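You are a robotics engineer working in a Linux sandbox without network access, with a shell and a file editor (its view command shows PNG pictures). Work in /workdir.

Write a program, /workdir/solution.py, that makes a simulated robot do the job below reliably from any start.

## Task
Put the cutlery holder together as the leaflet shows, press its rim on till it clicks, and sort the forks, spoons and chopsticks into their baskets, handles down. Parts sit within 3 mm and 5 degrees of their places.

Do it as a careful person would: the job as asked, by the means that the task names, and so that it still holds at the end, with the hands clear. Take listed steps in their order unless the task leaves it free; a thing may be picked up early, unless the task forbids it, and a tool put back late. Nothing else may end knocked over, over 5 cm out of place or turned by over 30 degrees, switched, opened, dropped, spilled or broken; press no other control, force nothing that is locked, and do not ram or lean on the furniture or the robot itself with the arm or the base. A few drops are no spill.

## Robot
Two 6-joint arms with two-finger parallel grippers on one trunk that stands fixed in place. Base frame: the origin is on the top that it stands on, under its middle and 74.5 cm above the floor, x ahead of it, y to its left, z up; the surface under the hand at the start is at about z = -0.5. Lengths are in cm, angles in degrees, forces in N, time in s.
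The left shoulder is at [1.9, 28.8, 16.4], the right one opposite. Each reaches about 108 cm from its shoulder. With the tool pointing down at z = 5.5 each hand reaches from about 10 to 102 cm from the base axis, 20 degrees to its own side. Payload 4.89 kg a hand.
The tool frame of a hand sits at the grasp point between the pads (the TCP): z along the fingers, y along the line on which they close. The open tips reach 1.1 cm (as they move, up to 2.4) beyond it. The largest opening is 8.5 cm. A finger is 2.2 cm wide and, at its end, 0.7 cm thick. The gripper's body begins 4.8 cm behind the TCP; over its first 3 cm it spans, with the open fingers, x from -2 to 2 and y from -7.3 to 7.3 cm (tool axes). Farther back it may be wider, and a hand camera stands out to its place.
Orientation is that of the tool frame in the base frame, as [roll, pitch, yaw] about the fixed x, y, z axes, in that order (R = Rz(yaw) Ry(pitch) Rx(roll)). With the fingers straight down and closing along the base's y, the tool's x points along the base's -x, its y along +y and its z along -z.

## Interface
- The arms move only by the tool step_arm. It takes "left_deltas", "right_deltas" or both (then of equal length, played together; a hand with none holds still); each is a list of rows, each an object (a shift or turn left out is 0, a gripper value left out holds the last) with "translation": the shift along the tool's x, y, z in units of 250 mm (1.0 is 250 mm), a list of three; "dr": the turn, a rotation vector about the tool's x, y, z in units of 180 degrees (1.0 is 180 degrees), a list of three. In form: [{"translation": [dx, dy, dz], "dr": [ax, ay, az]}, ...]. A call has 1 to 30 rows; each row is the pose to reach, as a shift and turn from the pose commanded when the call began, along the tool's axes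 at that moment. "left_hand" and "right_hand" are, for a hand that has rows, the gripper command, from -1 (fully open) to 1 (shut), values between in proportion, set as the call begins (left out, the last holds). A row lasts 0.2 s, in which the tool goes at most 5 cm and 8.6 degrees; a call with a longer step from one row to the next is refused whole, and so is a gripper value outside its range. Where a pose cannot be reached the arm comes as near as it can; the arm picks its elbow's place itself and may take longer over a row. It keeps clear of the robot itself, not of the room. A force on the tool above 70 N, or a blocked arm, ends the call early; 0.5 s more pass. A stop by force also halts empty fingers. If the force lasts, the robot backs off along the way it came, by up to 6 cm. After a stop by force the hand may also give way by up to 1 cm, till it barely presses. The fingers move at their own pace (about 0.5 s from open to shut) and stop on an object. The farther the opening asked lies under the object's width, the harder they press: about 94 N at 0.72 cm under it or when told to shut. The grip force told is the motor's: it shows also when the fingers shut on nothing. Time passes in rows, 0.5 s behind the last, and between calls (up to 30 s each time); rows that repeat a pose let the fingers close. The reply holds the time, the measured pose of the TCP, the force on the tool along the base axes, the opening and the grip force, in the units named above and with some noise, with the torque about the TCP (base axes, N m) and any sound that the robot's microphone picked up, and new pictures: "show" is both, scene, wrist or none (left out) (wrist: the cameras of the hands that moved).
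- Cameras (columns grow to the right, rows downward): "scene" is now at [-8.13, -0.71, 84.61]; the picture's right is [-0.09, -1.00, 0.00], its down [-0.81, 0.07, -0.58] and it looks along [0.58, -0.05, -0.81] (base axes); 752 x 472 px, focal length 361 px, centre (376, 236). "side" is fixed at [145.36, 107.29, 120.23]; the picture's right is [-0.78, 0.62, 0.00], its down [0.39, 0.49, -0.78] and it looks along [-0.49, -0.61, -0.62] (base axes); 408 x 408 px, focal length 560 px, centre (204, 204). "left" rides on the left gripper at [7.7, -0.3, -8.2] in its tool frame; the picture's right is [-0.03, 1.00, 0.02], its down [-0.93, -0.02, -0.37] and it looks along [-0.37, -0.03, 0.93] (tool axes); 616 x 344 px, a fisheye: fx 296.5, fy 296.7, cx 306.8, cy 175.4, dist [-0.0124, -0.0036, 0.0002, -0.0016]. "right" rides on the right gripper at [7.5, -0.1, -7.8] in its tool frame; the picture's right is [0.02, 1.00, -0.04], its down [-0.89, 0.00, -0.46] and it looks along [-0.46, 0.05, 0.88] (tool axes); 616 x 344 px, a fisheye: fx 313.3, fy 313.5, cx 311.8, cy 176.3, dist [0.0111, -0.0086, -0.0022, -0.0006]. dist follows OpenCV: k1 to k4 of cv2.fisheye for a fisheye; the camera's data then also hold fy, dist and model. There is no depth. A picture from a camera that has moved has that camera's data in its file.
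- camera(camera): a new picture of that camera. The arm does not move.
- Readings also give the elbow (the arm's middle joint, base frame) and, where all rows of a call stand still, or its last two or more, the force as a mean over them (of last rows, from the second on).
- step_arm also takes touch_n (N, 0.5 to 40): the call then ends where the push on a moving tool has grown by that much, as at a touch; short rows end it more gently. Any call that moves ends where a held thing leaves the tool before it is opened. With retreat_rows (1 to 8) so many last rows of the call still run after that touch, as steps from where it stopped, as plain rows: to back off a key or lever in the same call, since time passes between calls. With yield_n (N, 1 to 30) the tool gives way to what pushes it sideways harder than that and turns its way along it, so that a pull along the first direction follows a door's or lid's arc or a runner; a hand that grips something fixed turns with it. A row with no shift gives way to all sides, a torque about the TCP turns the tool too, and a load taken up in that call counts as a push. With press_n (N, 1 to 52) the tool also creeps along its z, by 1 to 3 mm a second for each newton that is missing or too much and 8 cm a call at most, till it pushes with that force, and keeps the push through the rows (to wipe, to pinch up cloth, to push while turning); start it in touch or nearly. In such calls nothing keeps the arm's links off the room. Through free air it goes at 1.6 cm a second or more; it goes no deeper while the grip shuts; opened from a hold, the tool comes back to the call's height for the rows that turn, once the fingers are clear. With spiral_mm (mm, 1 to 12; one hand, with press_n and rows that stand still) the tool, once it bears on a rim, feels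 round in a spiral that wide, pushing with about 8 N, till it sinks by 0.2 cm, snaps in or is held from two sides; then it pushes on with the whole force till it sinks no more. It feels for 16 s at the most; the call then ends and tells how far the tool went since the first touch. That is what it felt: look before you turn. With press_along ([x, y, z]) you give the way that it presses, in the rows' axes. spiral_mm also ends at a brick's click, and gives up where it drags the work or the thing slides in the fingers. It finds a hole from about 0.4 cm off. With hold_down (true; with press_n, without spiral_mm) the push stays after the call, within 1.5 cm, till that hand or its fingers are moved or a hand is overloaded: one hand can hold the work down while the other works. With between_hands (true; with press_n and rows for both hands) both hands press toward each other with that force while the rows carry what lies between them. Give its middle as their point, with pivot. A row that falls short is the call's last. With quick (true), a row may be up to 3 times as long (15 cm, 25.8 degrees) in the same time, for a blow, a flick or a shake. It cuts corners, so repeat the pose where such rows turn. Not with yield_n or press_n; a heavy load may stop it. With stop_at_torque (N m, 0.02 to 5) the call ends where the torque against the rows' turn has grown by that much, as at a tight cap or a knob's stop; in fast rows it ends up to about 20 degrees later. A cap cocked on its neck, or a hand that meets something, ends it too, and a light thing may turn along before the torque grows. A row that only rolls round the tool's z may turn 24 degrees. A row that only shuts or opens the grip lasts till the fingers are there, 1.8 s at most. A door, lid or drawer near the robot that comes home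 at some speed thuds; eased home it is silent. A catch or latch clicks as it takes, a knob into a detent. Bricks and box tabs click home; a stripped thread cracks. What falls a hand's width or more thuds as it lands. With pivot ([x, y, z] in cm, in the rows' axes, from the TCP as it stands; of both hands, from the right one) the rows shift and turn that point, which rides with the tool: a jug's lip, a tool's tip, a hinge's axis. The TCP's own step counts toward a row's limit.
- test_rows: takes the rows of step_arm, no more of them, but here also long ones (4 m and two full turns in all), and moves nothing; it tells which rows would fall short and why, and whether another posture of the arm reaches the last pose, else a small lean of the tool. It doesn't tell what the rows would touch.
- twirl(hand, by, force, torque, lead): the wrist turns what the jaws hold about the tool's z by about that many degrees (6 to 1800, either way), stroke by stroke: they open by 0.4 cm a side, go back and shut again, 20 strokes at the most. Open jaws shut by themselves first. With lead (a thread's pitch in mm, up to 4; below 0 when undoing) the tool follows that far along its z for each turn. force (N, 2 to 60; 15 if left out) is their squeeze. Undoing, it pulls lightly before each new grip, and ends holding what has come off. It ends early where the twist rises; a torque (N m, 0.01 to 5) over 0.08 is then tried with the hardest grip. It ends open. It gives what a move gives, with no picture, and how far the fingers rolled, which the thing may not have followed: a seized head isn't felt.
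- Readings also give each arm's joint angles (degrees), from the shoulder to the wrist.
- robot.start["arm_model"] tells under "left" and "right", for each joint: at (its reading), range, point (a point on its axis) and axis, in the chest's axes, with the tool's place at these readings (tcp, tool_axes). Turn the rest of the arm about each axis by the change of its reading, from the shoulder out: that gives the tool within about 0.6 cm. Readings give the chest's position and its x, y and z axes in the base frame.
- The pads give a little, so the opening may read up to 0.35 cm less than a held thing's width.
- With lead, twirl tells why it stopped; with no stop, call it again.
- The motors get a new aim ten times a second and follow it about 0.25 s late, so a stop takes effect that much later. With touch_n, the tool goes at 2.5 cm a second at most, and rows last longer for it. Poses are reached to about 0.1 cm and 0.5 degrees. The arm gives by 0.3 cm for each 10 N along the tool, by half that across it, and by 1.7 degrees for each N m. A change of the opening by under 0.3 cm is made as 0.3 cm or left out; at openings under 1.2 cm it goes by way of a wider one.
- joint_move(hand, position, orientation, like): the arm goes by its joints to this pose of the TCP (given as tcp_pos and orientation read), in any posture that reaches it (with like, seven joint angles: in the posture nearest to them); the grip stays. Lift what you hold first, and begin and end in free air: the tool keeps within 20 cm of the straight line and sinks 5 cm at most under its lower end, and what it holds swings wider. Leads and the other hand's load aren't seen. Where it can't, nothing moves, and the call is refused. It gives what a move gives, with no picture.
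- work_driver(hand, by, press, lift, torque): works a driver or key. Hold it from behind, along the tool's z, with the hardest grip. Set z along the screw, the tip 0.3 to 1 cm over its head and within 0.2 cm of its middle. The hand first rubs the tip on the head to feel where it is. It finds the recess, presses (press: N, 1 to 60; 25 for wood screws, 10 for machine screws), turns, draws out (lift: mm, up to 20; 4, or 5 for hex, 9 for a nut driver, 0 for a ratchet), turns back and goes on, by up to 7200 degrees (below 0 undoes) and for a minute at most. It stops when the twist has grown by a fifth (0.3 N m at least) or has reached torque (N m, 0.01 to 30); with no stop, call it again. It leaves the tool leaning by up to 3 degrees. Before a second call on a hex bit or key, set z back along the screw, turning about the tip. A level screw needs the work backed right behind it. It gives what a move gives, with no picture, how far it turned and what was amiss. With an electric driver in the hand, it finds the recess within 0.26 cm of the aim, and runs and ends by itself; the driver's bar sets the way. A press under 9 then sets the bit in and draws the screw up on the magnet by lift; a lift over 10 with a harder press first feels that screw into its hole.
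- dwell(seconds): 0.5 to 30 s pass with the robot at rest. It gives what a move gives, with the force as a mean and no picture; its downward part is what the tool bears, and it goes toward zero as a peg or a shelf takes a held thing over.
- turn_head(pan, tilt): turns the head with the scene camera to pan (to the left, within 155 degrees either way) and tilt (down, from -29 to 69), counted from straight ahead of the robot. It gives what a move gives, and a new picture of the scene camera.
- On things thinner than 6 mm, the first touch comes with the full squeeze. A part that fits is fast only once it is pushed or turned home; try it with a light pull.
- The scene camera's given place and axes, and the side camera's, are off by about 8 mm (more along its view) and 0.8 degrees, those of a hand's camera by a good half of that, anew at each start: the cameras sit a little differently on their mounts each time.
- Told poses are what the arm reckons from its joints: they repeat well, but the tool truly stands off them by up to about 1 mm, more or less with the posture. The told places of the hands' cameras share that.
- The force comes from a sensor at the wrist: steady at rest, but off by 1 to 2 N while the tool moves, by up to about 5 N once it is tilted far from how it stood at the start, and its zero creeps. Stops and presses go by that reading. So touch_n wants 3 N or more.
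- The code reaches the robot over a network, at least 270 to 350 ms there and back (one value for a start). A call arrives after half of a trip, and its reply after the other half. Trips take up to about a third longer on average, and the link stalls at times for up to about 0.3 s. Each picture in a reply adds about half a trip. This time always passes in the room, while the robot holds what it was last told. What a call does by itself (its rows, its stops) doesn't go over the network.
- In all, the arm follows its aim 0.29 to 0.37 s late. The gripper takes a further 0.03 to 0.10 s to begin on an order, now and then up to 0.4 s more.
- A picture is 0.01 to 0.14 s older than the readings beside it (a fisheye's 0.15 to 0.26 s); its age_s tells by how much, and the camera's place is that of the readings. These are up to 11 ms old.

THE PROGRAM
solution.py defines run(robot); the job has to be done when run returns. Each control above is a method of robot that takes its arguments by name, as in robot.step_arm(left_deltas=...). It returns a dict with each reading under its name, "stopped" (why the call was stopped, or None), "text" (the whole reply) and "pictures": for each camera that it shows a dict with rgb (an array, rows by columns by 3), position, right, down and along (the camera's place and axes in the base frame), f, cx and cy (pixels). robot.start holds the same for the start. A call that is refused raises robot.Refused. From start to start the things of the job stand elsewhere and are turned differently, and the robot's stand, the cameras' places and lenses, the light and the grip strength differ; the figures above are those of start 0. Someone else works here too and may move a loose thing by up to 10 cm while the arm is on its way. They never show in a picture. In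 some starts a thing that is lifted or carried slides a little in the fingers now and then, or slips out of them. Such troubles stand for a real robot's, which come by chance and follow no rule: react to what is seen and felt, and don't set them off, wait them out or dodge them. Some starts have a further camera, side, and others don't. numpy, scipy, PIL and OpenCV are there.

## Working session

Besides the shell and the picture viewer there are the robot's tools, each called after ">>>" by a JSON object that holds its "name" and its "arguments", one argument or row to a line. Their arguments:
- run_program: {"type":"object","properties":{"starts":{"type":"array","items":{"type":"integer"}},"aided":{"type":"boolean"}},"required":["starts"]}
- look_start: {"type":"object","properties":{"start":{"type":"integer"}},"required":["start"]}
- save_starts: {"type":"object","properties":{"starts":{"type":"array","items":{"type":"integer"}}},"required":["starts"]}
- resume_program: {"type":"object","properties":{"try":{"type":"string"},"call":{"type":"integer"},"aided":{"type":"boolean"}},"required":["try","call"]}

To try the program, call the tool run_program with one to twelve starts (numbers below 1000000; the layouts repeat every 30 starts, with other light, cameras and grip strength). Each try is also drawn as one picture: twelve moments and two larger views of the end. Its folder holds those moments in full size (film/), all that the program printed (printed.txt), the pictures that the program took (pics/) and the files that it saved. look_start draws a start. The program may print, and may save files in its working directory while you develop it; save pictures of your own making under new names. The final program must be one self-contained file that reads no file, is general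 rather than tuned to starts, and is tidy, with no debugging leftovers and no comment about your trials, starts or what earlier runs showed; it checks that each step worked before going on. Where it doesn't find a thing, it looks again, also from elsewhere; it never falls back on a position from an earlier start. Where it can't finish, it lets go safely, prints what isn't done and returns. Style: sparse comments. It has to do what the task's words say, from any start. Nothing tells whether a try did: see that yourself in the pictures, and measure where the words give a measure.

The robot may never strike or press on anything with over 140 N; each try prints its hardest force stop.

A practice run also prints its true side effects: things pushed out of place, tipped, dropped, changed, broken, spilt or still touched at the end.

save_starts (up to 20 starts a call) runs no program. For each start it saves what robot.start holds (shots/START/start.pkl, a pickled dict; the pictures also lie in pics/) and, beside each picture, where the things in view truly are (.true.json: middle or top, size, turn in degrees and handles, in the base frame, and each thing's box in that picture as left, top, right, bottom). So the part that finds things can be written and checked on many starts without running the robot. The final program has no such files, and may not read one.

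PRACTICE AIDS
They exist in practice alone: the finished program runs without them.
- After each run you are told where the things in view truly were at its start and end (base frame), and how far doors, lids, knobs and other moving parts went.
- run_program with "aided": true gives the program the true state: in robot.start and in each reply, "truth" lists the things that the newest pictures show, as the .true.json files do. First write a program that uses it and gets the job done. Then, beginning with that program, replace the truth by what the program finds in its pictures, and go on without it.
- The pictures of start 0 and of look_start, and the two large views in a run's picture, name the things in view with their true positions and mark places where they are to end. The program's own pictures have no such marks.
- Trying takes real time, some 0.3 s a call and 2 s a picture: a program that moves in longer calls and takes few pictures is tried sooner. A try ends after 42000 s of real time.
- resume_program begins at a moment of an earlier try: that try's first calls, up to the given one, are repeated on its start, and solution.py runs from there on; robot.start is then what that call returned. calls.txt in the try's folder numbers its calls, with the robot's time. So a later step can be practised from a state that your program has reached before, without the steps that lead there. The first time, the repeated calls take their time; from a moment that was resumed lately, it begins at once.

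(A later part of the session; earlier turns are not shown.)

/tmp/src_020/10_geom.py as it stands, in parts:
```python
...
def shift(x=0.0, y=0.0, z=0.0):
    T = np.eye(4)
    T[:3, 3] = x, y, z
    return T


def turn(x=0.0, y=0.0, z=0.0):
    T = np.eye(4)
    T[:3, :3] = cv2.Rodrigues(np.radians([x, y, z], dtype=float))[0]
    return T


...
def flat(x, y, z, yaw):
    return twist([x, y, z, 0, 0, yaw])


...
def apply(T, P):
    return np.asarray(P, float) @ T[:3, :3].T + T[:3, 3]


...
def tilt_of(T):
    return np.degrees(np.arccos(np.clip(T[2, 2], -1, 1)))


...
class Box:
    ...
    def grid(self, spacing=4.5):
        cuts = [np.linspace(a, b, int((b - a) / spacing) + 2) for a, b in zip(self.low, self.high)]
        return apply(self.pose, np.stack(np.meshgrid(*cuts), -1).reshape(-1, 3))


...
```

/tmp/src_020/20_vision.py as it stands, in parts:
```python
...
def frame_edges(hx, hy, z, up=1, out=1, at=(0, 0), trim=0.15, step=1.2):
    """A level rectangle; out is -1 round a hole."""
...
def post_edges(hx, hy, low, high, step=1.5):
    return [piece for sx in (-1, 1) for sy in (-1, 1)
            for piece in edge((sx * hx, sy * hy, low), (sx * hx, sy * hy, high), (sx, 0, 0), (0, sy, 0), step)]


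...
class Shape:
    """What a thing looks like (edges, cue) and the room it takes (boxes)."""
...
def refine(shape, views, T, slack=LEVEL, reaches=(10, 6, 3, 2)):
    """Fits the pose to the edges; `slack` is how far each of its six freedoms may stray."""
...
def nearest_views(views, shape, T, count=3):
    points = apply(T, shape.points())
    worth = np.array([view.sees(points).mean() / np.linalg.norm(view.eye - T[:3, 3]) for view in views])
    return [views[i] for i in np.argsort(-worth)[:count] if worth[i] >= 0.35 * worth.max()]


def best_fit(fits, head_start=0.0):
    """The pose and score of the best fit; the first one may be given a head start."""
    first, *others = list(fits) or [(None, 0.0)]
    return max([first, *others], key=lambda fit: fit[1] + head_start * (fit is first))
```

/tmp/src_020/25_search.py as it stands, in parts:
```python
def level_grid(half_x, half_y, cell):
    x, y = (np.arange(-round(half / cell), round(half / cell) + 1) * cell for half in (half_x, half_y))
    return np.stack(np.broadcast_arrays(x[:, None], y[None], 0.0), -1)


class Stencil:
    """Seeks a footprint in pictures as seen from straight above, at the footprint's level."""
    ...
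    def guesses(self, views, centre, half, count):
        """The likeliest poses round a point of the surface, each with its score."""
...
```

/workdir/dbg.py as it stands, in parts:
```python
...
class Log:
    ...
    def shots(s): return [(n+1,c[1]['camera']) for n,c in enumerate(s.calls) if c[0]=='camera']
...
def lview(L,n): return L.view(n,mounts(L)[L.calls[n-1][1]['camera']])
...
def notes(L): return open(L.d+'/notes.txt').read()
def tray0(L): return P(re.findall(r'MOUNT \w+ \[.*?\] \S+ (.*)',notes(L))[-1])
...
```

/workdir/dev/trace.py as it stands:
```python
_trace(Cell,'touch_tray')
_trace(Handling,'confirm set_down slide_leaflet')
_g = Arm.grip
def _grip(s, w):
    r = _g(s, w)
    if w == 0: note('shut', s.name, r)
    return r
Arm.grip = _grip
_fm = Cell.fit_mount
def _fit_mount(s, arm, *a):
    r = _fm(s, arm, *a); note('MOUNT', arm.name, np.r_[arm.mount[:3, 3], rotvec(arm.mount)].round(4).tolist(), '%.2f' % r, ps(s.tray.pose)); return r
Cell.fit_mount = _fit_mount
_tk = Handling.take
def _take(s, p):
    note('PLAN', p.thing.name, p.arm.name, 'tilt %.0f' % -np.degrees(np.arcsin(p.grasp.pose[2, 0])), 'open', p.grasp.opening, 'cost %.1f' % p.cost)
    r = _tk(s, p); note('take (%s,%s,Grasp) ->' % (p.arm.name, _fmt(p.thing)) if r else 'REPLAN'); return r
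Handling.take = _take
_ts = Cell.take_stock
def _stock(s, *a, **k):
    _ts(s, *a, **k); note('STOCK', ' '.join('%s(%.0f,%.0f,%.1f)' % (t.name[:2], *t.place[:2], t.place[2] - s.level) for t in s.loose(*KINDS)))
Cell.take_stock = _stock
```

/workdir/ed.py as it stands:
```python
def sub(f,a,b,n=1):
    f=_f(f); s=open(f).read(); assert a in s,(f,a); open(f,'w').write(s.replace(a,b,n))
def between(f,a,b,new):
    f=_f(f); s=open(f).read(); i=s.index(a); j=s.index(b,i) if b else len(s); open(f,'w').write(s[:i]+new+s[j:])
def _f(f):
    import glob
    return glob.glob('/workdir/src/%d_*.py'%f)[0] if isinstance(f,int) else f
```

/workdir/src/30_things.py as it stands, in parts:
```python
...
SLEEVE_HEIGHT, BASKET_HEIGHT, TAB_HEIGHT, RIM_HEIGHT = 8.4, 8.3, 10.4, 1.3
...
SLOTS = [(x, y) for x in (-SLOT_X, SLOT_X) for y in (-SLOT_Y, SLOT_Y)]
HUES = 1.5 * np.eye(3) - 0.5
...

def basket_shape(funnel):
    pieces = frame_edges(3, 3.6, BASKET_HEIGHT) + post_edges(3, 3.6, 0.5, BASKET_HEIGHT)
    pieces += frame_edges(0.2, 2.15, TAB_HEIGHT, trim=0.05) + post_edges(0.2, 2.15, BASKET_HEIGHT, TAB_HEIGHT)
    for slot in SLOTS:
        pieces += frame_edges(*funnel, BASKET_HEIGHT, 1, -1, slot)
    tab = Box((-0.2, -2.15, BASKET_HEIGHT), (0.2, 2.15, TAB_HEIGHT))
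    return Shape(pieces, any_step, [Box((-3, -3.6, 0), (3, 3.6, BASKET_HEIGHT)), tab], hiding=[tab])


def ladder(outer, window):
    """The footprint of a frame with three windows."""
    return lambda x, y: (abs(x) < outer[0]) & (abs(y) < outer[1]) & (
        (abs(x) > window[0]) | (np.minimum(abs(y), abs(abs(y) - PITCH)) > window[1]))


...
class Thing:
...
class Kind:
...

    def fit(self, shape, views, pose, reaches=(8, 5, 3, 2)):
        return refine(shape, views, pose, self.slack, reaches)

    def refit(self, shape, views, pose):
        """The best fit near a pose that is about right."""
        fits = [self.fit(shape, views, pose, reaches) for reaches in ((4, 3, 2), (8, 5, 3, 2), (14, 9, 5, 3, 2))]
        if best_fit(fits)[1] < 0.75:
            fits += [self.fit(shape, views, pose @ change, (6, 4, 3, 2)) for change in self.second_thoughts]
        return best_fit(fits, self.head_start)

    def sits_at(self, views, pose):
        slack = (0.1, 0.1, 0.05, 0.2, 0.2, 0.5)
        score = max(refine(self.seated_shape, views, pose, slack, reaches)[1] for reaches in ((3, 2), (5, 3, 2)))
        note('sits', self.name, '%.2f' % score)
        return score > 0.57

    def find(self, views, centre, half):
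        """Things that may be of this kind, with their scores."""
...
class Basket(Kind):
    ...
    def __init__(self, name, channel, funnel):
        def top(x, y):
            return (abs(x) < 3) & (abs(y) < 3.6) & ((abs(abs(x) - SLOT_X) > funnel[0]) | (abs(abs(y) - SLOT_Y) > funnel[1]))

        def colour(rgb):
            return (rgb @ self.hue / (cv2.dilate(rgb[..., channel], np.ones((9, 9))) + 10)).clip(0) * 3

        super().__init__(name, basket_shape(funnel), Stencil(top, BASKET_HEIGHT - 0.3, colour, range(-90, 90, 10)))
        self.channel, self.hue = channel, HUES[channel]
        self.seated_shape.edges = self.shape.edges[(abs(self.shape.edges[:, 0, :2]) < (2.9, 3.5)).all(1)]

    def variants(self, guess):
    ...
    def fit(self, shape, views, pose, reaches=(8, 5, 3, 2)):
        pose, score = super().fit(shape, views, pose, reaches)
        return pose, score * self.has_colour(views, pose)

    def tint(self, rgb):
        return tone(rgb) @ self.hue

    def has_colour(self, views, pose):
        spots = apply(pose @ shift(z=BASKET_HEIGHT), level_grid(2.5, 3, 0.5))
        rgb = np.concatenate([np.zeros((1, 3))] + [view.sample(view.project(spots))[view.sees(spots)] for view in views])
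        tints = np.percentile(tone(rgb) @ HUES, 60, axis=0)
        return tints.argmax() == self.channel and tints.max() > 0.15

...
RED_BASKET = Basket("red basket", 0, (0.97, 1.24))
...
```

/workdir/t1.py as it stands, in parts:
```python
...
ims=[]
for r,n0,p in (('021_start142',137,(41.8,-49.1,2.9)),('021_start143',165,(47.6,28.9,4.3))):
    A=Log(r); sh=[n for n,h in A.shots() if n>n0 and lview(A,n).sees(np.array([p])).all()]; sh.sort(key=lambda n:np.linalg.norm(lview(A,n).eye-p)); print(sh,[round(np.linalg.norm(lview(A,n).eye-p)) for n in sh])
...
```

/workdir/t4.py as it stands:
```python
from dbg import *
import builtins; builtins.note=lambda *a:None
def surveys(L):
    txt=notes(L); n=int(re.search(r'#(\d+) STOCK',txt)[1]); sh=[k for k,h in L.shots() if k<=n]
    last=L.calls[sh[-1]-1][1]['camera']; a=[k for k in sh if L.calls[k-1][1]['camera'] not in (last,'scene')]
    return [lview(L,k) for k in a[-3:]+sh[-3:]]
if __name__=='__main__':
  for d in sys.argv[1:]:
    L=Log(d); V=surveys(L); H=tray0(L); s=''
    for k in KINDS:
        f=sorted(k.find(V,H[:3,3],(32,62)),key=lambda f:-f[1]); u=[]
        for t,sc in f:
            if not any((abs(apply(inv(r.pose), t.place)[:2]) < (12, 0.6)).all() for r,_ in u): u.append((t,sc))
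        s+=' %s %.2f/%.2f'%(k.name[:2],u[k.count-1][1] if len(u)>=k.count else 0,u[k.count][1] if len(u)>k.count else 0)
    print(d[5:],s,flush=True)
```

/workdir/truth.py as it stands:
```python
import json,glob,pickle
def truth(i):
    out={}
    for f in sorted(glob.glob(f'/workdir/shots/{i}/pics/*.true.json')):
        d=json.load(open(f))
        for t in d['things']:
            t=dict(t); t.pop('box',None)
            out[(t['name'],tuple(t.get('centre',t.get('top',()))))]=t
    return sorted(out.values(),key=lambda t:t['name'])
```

View /workdir/v/a.png

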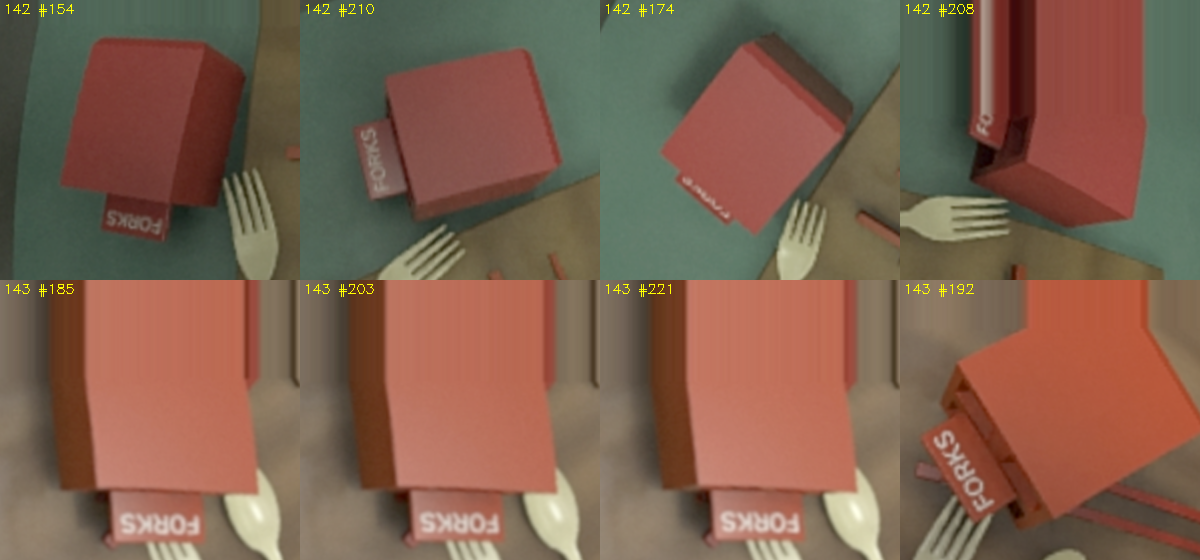

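```bash
cd /workdir && python - <<'E'
from ed import *
between(30,"def basket_shape","def ladder","""def basket_shape(funnel):
    pieces = frame_edges(3, 3.6, BASKET_HEIGHT) + post_edges(3, 3.6, 0.5, BASKET_HEIGHT) + frame_edges(2.9, 3.5, 0.15, -1, trim=0.4)
    pieces += frame_edges(0.2, 2.15, TAB_HEIGHT, trim=0.05) + post_edges(0.2, 2.15, BASKET_HEIGHT, TAB_HEIGHT)
    for slot in SLOTS:
        pieces += frame_edges(*funnel, BASKET_HEIGHT, 1, -1, slot)
    tab = Box((-0.2, -2.15, BASKET_HEIGHT), (0.2, 2.15, TAB_HEIGHT))
    return Shape(pieces, any_step, [Box((-3, -3.6, 0), (3, 3.6, BASKET_HEIGHT)), tab], hiding=[tab, BASKET_CORE])


""")
sub(30,"HUES = ","BASKET_CORE = Box((-2.6, -3.2, 0.5), (2.6, 3.2, BASKET_HEIGHT - 0.1))\nHUES = ")
between(30,"""    def fit(self, shape, views, pose, reaches=(8, 5, 3, 2)):
        pose, score = super().fit(shape, views, pose, reaches)
        return pose, score * self""","    def tint","""    def fit(self, shape, views, pose, reaches=(8, 5, 3, 2)):
        pose, score = refine(shape, views, pose, self.slack if tilt_of(pose) < 45 else (1.5, 1.5, 3, 12, 12, 12), reaches)
        return pose, score * self.has_colour(views, pose)

    def find(self, views, centre, half):
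        found = list(super().find(views, centre, half))
        if best_fit(found)[1] < 0.65:
            for guess, _ in self.blob.guesses(views, centre, half, 3):
                near = nearest_views(views, self.shape, guess)
                lying = [guess @ flat(0, 0, height, yaw) @ turn(y=90) @ flat(0, 0, -BASKET_HEIGHT / 2, roll)
                         for height, roll in ((3, 0), (3.6, 90)) for yaw in range(0, 360, 20)]
                pose = best_fit(self.fit(self.shape, near, T, (14, 9, 5, 3, 2)) for T in lying)[0]
                pose, score = self.refit(self.shape, near, pose)
                found.append((Thing(self.name, self.shape, pose, self), score))
        return found

""")
sub(30,"""        spots = apply(pose @ shift(z=BASKET_HEIGHT), level_grid(2.5, 3, 0.5))
""","""        spots = apply(pose, BASKET_CORE.grid(0.6))
        spots = spots[np.argsort(spots[:, 2])[-120:]]
""")
sub(30,"        self.channel, self.hue = channel, HUES[channel]\n","""        self.channel, self.hue = channel, HUES[channel]
        self.blob = Stencil(lambda x, y: np.hypot(x, y) < 4.5, 3.5, colour, [0], 3, 0.4)
""")
E
cat > t3.py <<'E'
from dbg import *
import builtins; builtins.note=lambda *a:None
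for r in ('021_start142','021_start143'):
    L=Log(r); H=tray0(L); st=[int(n) for n in re.findall(r'#(\d+) STOCK',notes(L))]
    for n in st[-4:]:
        V=[lview(L,k) for k in [k for k,h in L.shots() if k<=n][-6:]]; t=time.time()
        f=sorted(RED_BASKET.find(V,H[:3,3],(32,62)),key=lambda f:-f[1])
        print(r,n,' | '.join('%s tilt %.0f x-up %.2f dir %.0f %.2f'%(apply(t.pose,(0,0,5.2)).round(1),tilt_of(t.pose),abs(t.pose[2,0]),np.degrees(np.arctan2(t.pose[1,2],t.pose[0,2])),s) for t,s in f[:2]),'%.1fs'%(time.time()-t))
E
OMP_NUM_THREADS=1 timeout 550 python t3.py;  ls -d runs/020_* | OMP_NUM_THREADS=1 timeout 550 xargs -n 6 -P 2 python t4.py | cut -c10-13,27-66
```

```text
021_start142 156 [ 41.8 -49.2   2.7] tilt 89 x-up 1.00 dir -12 0.77 | [40.5  2.9  6.5] tilt 90 x-up 0.08 dir -4 0.51 4.5s
021_start142 174 [ 41.8 -49.    2.8] tilt 89 x-up 1.00 dir -13 0.74 | [ 60.1 -42.3   2. ] tilt 81 x-up 0.13 dir -95 0.39 3.6s
021_start142 192 [ 41.8 -49.2   2.7] tilt 90 x-up 1.00 dir -12 0.81 | [ 62.2 -39.6   0.7] tilt 99 x-up 0.97 dir 2 0.41 3.1s
021_start142 210 [ 41.8 -49.2   2.7] tilt 90 x-up 1.00 dir -12 0.77 | [68.2 39.5  3.1] tilt 103 x-up 0.97 dir -1 0.57 3.2s
021_start143 183 [47.6 28.9  4.2] tilt 86 x-up 1.00 dir -25 0.78 | [83.9 54.   4.7] tilt 88 x-up 0.40 dir 100 0.50 3.8s
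021_start143 201 [47.6 29.   4.1] tilt 86 x-up 0.99 dir -25 0.70 | [ 72.3 -33.4  -0.4] tilt 87 x-up 0.99 dir -89 0.47 3.0s
021_start143 219 [47.6 28.9  4.2] tilt 86 x-up 1.00 dir -25 0.74 | [45.9 29.7  4.1] tilt 94 x-up 0.99 dir 156 0.73 4.4s
021_start143 237 [47.6 28.9  4.2] tilt 85 x-up 0.99 dir -26 0.75 | [83.1 37.3  4.9] tilt 84 x-up 0.21 dir 105 0.46 3.7s
120  gr 0.85/0.34 bl 0.70/0.42 re 0.70/0.41 
127  gr 0.85/0.38 bl 0.81/0.46 re 0.85/0.32 
128  gr 0.73/0.35 bl 0.77/0.36 re 0.74/0.33 
121  gr 0.85/0.38 bl 0.72/0.35 re 0.76/0.37 
129  gr 0.80/0.38 bl 0.78/0.33 re 0.76/0.44 
122  gr 0.61/0.40 bl 0.84/0.46 re 0.80/0.35 
130  gr 0.83/0.32 bl 0.85/0.35 re 0.82/0.45 
123  gr 0.76/0.41 bl 0.69/0.37 re 0.79/0.46 
131  gr 0.75/0.36 bl 0.80/0.42 re 0.86/0.42 
124  gr 0.87/0.33 bl 0.73/0.32 re 0.75/0.37 
132  gr 0.80/0.40 bl 0.80/0.36 re 0.77/0.48 
125  gr 0.84/0.39 bl 0.87/0.43 re 0.81/0.33 
```

```bash
cd /workdir && ls && wc -l src/*.py dev/*.py && cat build.sh ed.py
```

```text
build.sh
cam.py
dbg.py
dev
dry.py
dry.sh
dry_extra.py
ed.py
ev.sh
feas.py
layout.pkl
mont.py
mount0.pkl
nt.sh
pics
prof.py
runs
shots
solution.py
src
start0
t.py
t1.py
t10.py
t11.py
t12.py
t13.py
t2.py
t3.py
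t4.py
t5.py
t6.py
t7.py
t8.py
t9.py
trays.json
truth.py
tt.py
v
  115 src/10_geom.py
  298 src/20_vision.py
   48 src/25_search.py
  265 src/30_things.py
  321 src/40_arm.py
  223 src/50_cell.py
   52 src/55_grasps.py
  478 src/60_job.py
   39 dev/base0.py
   20 dev/e1.py
   48 dev/e2.py
   18 dev/e3.py
   13 dev/e4.py
   12 dev/e5.py
   47 dev/rec.py
   21 dev/trace.py
 2018 total
#!/bin/bash
# build.sh final | dev [extra.py]
cd /workdir
cat src/*.py > solution.py
if [ "$1" != final ]; then
  [ -n "$2" ] && cat "$2" >> solution.py
  sed -e '/^TRACE$/{r dev/trace.py' -e 'd}' dev/rec.py >> solution.py
fi
python -c "import ast;ast.parse(open('/workdir/solution.py').read())" && wc -l solution.py
def sub(f,a,b,n=1):
    f=_f(f); s=open(f).read(); assert a in s,(f,a); open(f,'w').write(s.replace(a,b,n))
def between(f,a,b,new):
    f=_f(f); s=open(f).read(); i=s.index(a); j=s.index(b,i) if b else len(s); open(f,'w').write(s[:i]+new+s[j:])
def _f(f):
    import glob
    return glob.glob('/workdir/src/%d_*.py'%f)[0] if isinstance(f,int) else f
```

```bash
cd /workdir && cat src/10_geom.py src/20_vision.py src/25_search.py
```

```text
"""Assembles the cutlery holder as its leaflet shows and sorts the cutlery into it.

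Lengths are in cm, angles in degrees, forces in N. Poses are 4x4 matrices.
"""
import copy
from functools import partial

import cv2
import numpy as np
from scipy.optimize import least_squares
from scipy.spatial.distance import cdist
from scipy.spatial.transform import Rotation


# ---------------------------------------------------------------- geometry

def shift(x=0.0, y=0.0, z=0.0):
    T = np.eye(4)
    T[:3, 3] = x, y, z
    return T


def turn(x=0.0, y=0.0, z=0.0):
    T = np.eye(4)
    T[:3, :3] = cv2.Rodrigues(np.radians([x, y, z], dtype=float))[0]
    return T


def twist(v):
    T = turn(*v[3:])
    T[:3, 3] = v[:3]
    return T


def flat(x, y, z, yaw):
    return twist([x, y, z, 0, 0, yaw])


def inv(T):
    U = np.eye(4)
    U[:3, :3] = T[:3, :3].T
    U[:3, 3] = -T[:3, 3] @ T[:3, :3]
    return U


def apply(T, P):
    return np.asarray(P, float) @ T[:3, :3].T + T[:3, 3]


def unit(v):
    v = np.asarray(v, float)
    return v / (np.linalg.norm(v, axis=-1, keepdims=True) + 1e-12)


def rotvec(T):
    return Rotation.from_matrix(T[:3, :3]).as_rotvec(degrees=True)


def yaw_of(T):
    return np.degrees(np.arctan2(T[1, 0], T[0, 0]))


def tilt_of(T):
    return np.degrees(np.arccos(np.clip(T[2, 2], -1, 1)))


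def gap(A, B):
    """Distance and angle between two poses."""
    D = inv(A) @ B
    return np.linalg.norm(D[:3, 3]), np.linalg.norm(rotvec(D))


def blend(A, B, share):
    D = inv(A) @ B
    return A @ twist(share * np.r_[D[:3, 3], rotvec(D)])


def line(A, B):
    distance, angle = gap(A, B)
    return np.array([blend(A, B, share) for share in np.linspace(0, 1, int(max(distance, angle / 3)) + 2)])


class Box:
    def __init__(self, low, high, pose=np.eye(4)):
        self.low, self.high, self.pose = np.array(low, float), np.array(high, float), pose

    def at(self, T):
        return Box(self.low, self.high, T @ self.pose)

    def grid(self, spacing=4.5):
        cuts = [np.linspace(a, b, int((b - a) / spacing) + 2) for a, b in zip(self.low, self.high)]
        return apply(self.pose, np.stack(np.meshgrid(*cuts), -1).reshape(-1, 3))


class Boxes:
    """Many boxes, tested against many points at once."""

    def __init__(self, boxes):
        self.boxes = boxes
        self.back = np.array([shift(*-(box.low + box.high) / 2) @ inv(box.pose) for box in boxes]).reshape(-1, 4, 4)
        self.half = np.array([(box.high - box.low) / 2 for box in boxes]).reshape(-1, 3, 1)

    def local(self, P):
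        return self.back[:, :3, :3] @ P.reshape(-1, 3).T + self.back[:, :3, 3:]

    def distances(self, P):
        d = abs(self.local(P)) - self.half
        return (np.linalg.norm(np.maximum(d, 0), axis=1) + np.minimum(d.max(1), 0)).reshape(-1, *P.shape[:-1])

    def hide(self, eye, P):
        eye = self.local(eye)
        d = self.local(P) - eye + 1e-9
        middle, spread = -eye / d, self.half / abs(d)
        enter, leave = (middle - spread).max(1), (middle + spread).min(1)
        return ((enter < leave) & (leave > 0) & (enter < 0.99)).any(0).reshape(P.shape[:-1])


# ---------------------------------------------------------------- pictures

class View:
    """A picture with its camera; `mount` corrects the camera's told pose."""

    def __init__(self, picture, mount=np.eye(4), blinds=()):
        self.rgb = np.asarray(picture["rgb"], np.float32)
        axes = np.array([picture["right"], picture["down"], picture["along"]], float).T
        self.told = shift(*picture["position"])
        self.told[:3, :3] = Rotation.from_matrix(axes).as_matrix()
        self.pose = self.told @ mount
        self.focal = np.array([picture["f"], picture.get("fy", picture["f"])])
        self.centre = np.array([picture["cx"], picture["cy"]])
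        self.dist = picture["dist"] if picture.get("model") == "fisheye" else None
        self.blinds = Boxes(blinds)

    @property
    def eye(self):
        return self.pose[:3, 3]

    def behind(self, boxes):
        view = copy.copy(self)
        view.blinds = Boxes([*self.blinds.boxes, *boxes])
        return view

    def project(self, P):
        q = (P - self.eye) @ self.pose[:3, :3]
        if self.dist is None:
            scale = 1 / np.maximum(q[..., 2], 1e-3)
        else:
            r = np.hypot(q[..., 0], q[..., 1]) + 1e-9
            t = np.minimum(np.arctan2(r, q[..., 2]), 1.4)
            scale = t * np.polyval([*self.dist[::-1], 1], t * t) / r
        return q[..., :2] * scale[..., None] * self.focal + self.centre

    def sees(self, P):
        uv = self.project(P)
        size = np.array(self.rgb.shape[1::-1])
        ok = ((uv > 3) & (uv < size - 4)).all(-1)
        if self.dist is not None:
            ok &= np.linalg.norm((uv - self.centre) / self.focal, axis=-1) < 0.98
        ok[ok] = ~self.blinds.hide(self.eye, P[ok])
        return ok

    def sample(self, uv, image=None):
        grid = uv.reshape(len(uv), -1, 2).astype(np.float32)
        image = self.rgb if image is None else image
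        out = cv2.remap(image, grid, None, cv2.INTER_CUBIC, borderMode=cv2.BORDER_REPLICATE)
        return out.reshape(uv.shape[:-1] + image.shape[2:])


# An edge model is an array of short pieces: two ends, then the normals of the two faces that meet there.

def edge(a, b, n1, n2, step=1.2):
    a, b = np.array(a, float), np.array(b, float)
    cuts = np.linspace(a, b, max(1, round(np.linalg.norm(b - a) / step)) + 1)
    return [[p, q, n1, n2] for p, q in zip(cuts, cuts[1:])]


def frame_edges(hx, hy, z, up=1, out=1, at=(0, 0), trim=0.15, step=1.2):
    """A level rectangle; out is -1 round a hole."""
    x, y = at
    pieces = []
    for s in (-1, 1):
        pieces += edge((x + s * hx, y - hy + trim, z), (x + s * hx, y + hy - trim, z), (0, 0, up), (s * out, 0, 0), step)
        pieces += edge((x - hx + trim, y + s * hy, z), (x + hx - trim, y + s * hy, z), (0, 0, up), (0, s * out, 0), step)
    return pieces


def post_edges(hx, hy, low, high, step=1.5):
    return [piece for sx in (-1, 1) for sy in (-1, 1)
            for piece in edge((sx * hx, sy * hy, low), (sx * hx, sy * hy, high), (sx, 0, 0), (0, sy, 0), step)]


# Each cue rates colour profiles (pieces, steps of half a pixel from inside to outside, rgb).

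def slope(profiles):
    padded = np.pad(profiles, [(0, 0), (2, 2)] + [(0, 0)] * (profiles.ndim - 2), "edge")
    return padded[:, 4:] + padded[:, 3:-1] - padded[:, 1:-3] - padded[:, :-4]


def tone(rgb):
    return np.log(rgb.clip(0) + 12)


def redness(rgb):
    return tone(rgb) @ [1.7, -1.7, 0.5]


def paleness(rgb):
    return tone(rgb) @ [0.3, 0.45, 0.25]


def steeliness(rgb):
    return tone(rgb) @ [-0.3, 0.5, 0.8]


def black_on_wood(profiles):
    return slope(profiles @ [1.0, 0.0, -0.85])


def any_step(profiles):
    return 35 * np.linalg.norm(slope(tone(profiles)), axis=-1)


def pale_on_dark(profiles):
    return -slope(profiles @ [0.3, 0.45, 0.25]) * 40 / (profiles.mean((1, 2)) + 10)[:, None]


def red_on_plain(profiles):
    return -30 * slope(redness(profiles))


def bright_line(profiles):
    f = np.pad(profiles @ [-0.3, 0.5, 0.8], [(0, 0), (7, 7)], "edge")
    middle = (f[:, 5:-9] + f[:, 7:-7] + f[:, 9:-5]) / 3
    return middle - 0.75 * np.maximum(f[:, :-14], f[:, 14:]) - 0.25 * np.minimum(f[:, :-14], f[:, 14:])


class Shape:
    """What a thing looks like (edges, cue) and the room it takes (boxes)."""

    def __init__(self, edges, cue, boxes, outline=False, hiding=()):
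        self.edges, self.cue, self.boxes = np.array(edges, float), cue, boxes
        self.outline, self.hiding = outline, Boxes(hiding)

    def on_any_ground(self):
        shape = copy.copy(self)
        shape.cue = self.cue if self.cue is bright_line else any_step
        return shape

    def points(self, spacing=4.5):
        return np.vstack([box.grid(spacing) for box in self.boxes])

    def stretch(self, points):
        return np.digitize(points[:, 1] / abs(self.edges[:, :2, 1]).max(), [-0.4, 0.4])

    def visible(self, view, T):
        """Ends of the pieces in sight, and for each a direction away from the thing."""
        a, b, n1, n2 = self.edges.transpose(1, 0, 2)
        eye = apply(inv(T), view.eye)
        sight = unit(eye - (a + b) / 2)
        f1, f2 = (sight * n1).sum(-1), (sight * n2).sum(-1)
        ok = f1 * f2 < 0 if self.outline else np.maximum(f1, f2) > 0.12
        ok &= ~self.hiding.hide(eye, self.edges[:, :2]).any(1)
        return a[ok], b[ok], (n1 + n2)[ok]

    def match(self, view, T, reach):
        """Seeks each piece within `reach` pixels: model points, normals, pixels, strengths."""
        a, b, away = self.visible(view, T)
        ok = view.sees(apply(T, [a, b])).all(0)
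        if not ok.any():
            return np.zeros((0, 3)), np.zeros((0, 2)), np.zeros((0, 2)), np.zeros(0)
        a, b, away = a[ok], b[ok], away[ok]
        points = a[:, None] + (b - a)[:, None] * np.linspace(0.07, 0.93, 7)[:, None]
        uv = view.project(apply(T, points))
        normal = unit((uv[:, -1] - uv[:, 0])[:, ::-1] * [1, -1])
        outside = view.project(apply(T, points[:, 3] + 0.05 * away)) - uv[:, 3]
        normal *= np.where((normal * outside).sum(-1) < 0, -1, 1)[:, None]
        steps = np.arange(-reach - 4, reach + 4.1, 0.5)
        profiles = view.sample(uv[:, :, None] + normal[:, None, None] * steps[:, None]).mean(1)
        score = self.cue(profiles)
        peak = np.zeros(score.shape, bool)
        peak[:, 8:-8] = (score[:, 8:-8] >= score[:, 7:-9]) & (score[:, 8:-8] > score[:, 9:-7])
        best = (peak * score * np.exp(-(steps / reach) ** 2)).argmax(1).clip(1, len(steps) - 2)
        rows = np.arange(len(best))
        left, top, right = (score[rows, best + k] for k in (-1, 0, 1))
        offset = steps[best] + (0.25 * (left - right) / np.minimum(left - 2 * top + right, -1e-6)).clip(-0.3, 0.3)
        return points[:, 3], normal, uv[:, 3] + normal * offset[:, None], (top * peak[rows, best]).clip(0)


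class Rod(Shape):
    """A slim thing along x. Each section is x, half width, height of the sides, depth of the keel."""

    def __init__(self, sections, thickness, cue, step=0.8):
        self.sections = sections = np.array(sections, float)
        x = np.concatenate([np.linspace(p, q, max(1, round((q - p) / step)), endpoint=False)
                            for p, q in zip(sections[:, 0], sections[1:, 0])] + [sections[-1:, 0]])
        w, z, keel = (np.interp(x, sections[:, 0], sections[:, k]) for k in (1, 2, 3))
        self.thickness, self.square = thickness, thickness is None
        h = w if self.square else thickness / 2
        self.spine, self.half = np.stack([x, 0 * x, z], -1), w
        self.rings = np.stack([np.stack([x, sy * w, z + sz * h], -1) for sy in (-1, 1) for sz in (-1, 1)]
                              + [np.stack([x, sy * 0.35 * w, z - keel], -1) for sy in (-1, 1)], 1)
        parts = [self.rings[max(i[0] - 1, 0):i[-1] + 1] for i in np.array_split(np.arange(len(x)), 3)]
        boxes = [Box(part.min((0, 1)), part.max((0, 1))) for part in parts]
        super().__init__([], cue, boxes)

    def turned_over(self):
        return Rod(self.sections * [1, 1, -1, -1] + [0, 0, 1.3, 0], self.thickness, self.cue)

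    def stretch(self, points):
        return np.digitize(points[:, 0], np.linspace(self.spine[0, 0] + 0.1, self.spine[-1, 0] - 0.1, 5))

    def point(self, x):
        return np.array([x, 0.0, np.interp(x, self.spine[:, 0], self.spine[:, 2])])

    def upright(self):
        """Its pose when it stands on the handle's end, with its upper face toward +x."""
        end = self.spine[0]
        run, _, rise = self.point(0) - end
        return turn(z=180) @ turn(y=np.degrees(np.arctan2(rise, run)) - 90) @ shift(*-end)

    def width(self, x):
        return 2 * np.interp(x, self.spine[:, 0], self.half)

    def visible(self, view, T):
        sight = apply(inv(T), view.eye) - self.spine[1:]
        across = unit(np.cross(np.diff(self.spine, axis=0), sight))
        extent = ((self.rings[1:] + self.rings[:-1]) * across[:, None]).sum(-1)
        i = np.arange(len(across))
        hi, lo = extent.argmax(1), extent.argmin(1)
        last = [0, 0, -1, -1]
        ends, half = self.spine[last], self.half[last, None]
        sides = across[last] * half * [[0.9], [-0.9], [0.9], [-0.9]]
        if self.square:
            ends[:, 1:] -= unit(sight[0, 1:]) * half * np.sign(sight[last, :1] * ends[:, :1])
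        return (np.concatenate([self.rings[i, hi], self.rings[i, lo], ends]),
                np.concatenate([self.rings[i + 1, hi], self.rings[i + 1, lo], ends + sides]),
                np.concatenate([across, -across, np.outer([-1, -1, 1, 1], [1, 0, 0])]))


class Assembly(Shape):
    """Shapes at fixed poses, fitted as one."""

    def __init__(self, members):
        self.members = members
        super().__init__(members[0][0].edges, any_step, [])

    def visible(self, view, T):
        parts = [(shape.visible(view, T @ pose), pose) for shape, pose in self.members]
        return np.concatenate([[apply(pose, a), apply(pose, b), away @ pose[:3, :3].T] for (a, b, away), pose in parts], 1)


def misses(view, T, found):
    points, normal, uv, _ = found
    return ((view.project(apply(T, points)) - uv) * normal).sum(-1)


def weights(found):
    strength = found[3]
    return np.sqrt((strength / (np.median(strength) + 3)).clip(0, 1)) if len(strength) else strength


def agreement(shape, views, T):
    """How well the pictures show the edges in sight just there, overall and in the shape's worst stretch."""
    hits, places = [np.zeros(0)], [np.zeros(0)]
    for view in views:
        found = shape.match(view, T, 4)
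        leeway = (0.08 * view.focal[0] / np.linalg.norm(apply(T, found[0]) - view.eye, axis=1)).clip(1.3, 3)
        hits.append(np.exp(-(misses(view, T, found) / leeway) ** 2) * (found[3] / 12).clip(0, 1))
        places.append(shape.stretch(found[0]))
    hits, places = np.concatenate(hits), np.concatenate(places)
    if len(hits) < 8:
        return 0.0
    return 0.6 * hits.mean() + 0.4 * min(np.r_[hits[places == k], 0.5].mean() for k in np.unique(places))


LEVEL = (5, 5, 0, 0, 0, 20)
FREE = (5, 5, 5, 20, 20, 20)


def refine(shape, views, T, slack=LEVEL, reaches=(10, 6, 3, 2)):
    """Fits the pose to the edges; `slack` is how far each of its six freedoms may stray."""
    slack, x, start = np.array(slack, float), np.zeros(6), T
    for reach in reaches:
        rows = [np.zeros((0, 8))]
        for view in views:
            points, normal, uv, _ = found = shape.match(view, T, reach)
            miss = ((view.project(apply(T, points + 0.01 * np.eye(4)[:, None, :3])) - uv) * normal).sum(-1)
            pull = (miss[:3] - miss[3]).T / 0.01
            rows.append(np.c_[pull, np.radians(np.cross(points, pull)), miss[3], weights(found) ** 2])
        rows = np.vstack(rows)
        J, miss, trust, step = rows[:, :6] * slack, rows[:, 6], rows[:, 7], np.zeros(6)
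        for _ in range(8):
            w = trust / (1 + ((miss + J @ step) / (0.3 * reach)) ** 2)
            step = -np.linalg.solve(J.T @ (J * w[:, None]) + np.eye(6), J.T @ (w * miss) + x)
        x += step
        T = start @ twist(x * slack)
    return T, agreement(shape, views, T)


def displacement(shape, A, B):
    return np.linalg.norm(apply(A, shape.points()) - apply(B, shape.points()), axis=1).max()


def nearest_views(views, shape, T, count=3):
    points = apply(T, shape.points())
    worth = np.array([view.sees(points).mean() / np.linalg.norm(view.eye - T[:3, 3]) for view in views])
    return [views[i] for i in np.argsort(-worth)[:count] if worth[i] >= 0.35 * worth.max()]


def best_fit(fits, head_start=0.0):
    """The pose and score of the best fit; the first one may be given a head start."""
    first, *others = list(fits) or [(None, 0.0)]
    return max([first, *others], key=lambda fit: fit[1] + head_start * (fit is first))


def level_grid(half_x, half_y, cell):
    x, y = (np.arange(-round(half / cell), round(half / cell) + 1) * cell for half in (half_x, half_y))
    return np.stack(np.broadcast_arrays(x[:, None], y[None], 0.0), -1)


class Stencil:
    """Seeks a footprint in pictures as seen from straight above, at the footprint's level."""

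    def __init__(self, footprint, level, feature, yaws, halo=0.8, cell=0.25):
        self.level, self.feature, self.yaws, self.cell = level, feature, yaws, cell
        x, y, _ = level_grid(16, 16, 0.1).transpose(2, 0, 1)
        inside = footprint(x, y)
        around = (cv2.distanceTransform(np.uint8(~inside), cv2.DIST_L2, 5) < halo * 10) & ~inside
        self.radius = np.hypot(x, y)[around].max()
        sector = np.round(np.arctan2(y / y[around].max(), x / x[around].max()) * 2 / np.pi) % 4
        parts = [(inside, around)] + [(inside & (sector == k), around & (sector == k)) for k in range(4)]
        self.whole, *self.parts = [cv2.GaussianBlur(np.float32(a / a.sum() - b / b.sum()), (0, 0), 4 * cell) * (10 * cell) ** 2
                                   for a, b in parts]

    def guesses(self, views, centre, half, count):
        """The likeliest poses round a point of the surface, each with its score."""
        points = level_grid(half[0] + self.radius + 1, half[1] + self.radius + 1, self.cell) + centre + [0, 0, self.level]
        plan, cover = np.zeros((2, *points.shape[:2]), np.float32)
        for view in views:
            seen = cv2.resize(np.float32(view.sees(points[::3, ::3])), plan.shape[::-1]) > 0.9
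            weight = seen * (40 / np.linalg.norm(points - view.eye, axis=-1)) ** 6
            rgb = view.sample(view.project(points), cv2.GaussianBlur(view.rgb, (0, 0), 0.6)).clip(0) + 4
            plan += weight * self.feature(rgb)
            cover += weight
        plan /= cover + 1e-9
        grid = level_grid(self.radius, self.radius, self.cell)

        def turned(kernel, yaw):
            return cv2.remap(kernel, np.float32(apply(turn(z=-yaw), grid)[..., 1::-1] * 10 + 160), None, cv2.INTER_LINEAR)

        best, best_yaw = np.full(plan.shape, -9, np.float32), np.zeros(plan.shape)
        for yaw in self.yaws:
            score = cv2.filter2D(plan, -1, turned(self.whole, yaw))
            best_yaw[score > best] = yaw
            best = np.maximum(best, score)
        peaks = (best == cv2.dilate(best, np.ones((7, 7)))) & (abs(points - centre)[..., :2] <= half).all(-1)
        found, r = [], len(grid) // 2
        for i, j in np.argwhere(peaks)[np.argsort(-best[peaks])[:60]]:
            scores = [(plan[i - r:i + r + 1, j - r:j + r + 1] * turned(part, best_yaw[i, j])).sum() for part in self.parts]
            found.append((flat(*points[i, j, :2], centre[2], best_yaw[i, j]), (best[i, j] + min(scores)) / 2))
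        return sorted(found, key=lambda guess: -guess[1])[:count]
```

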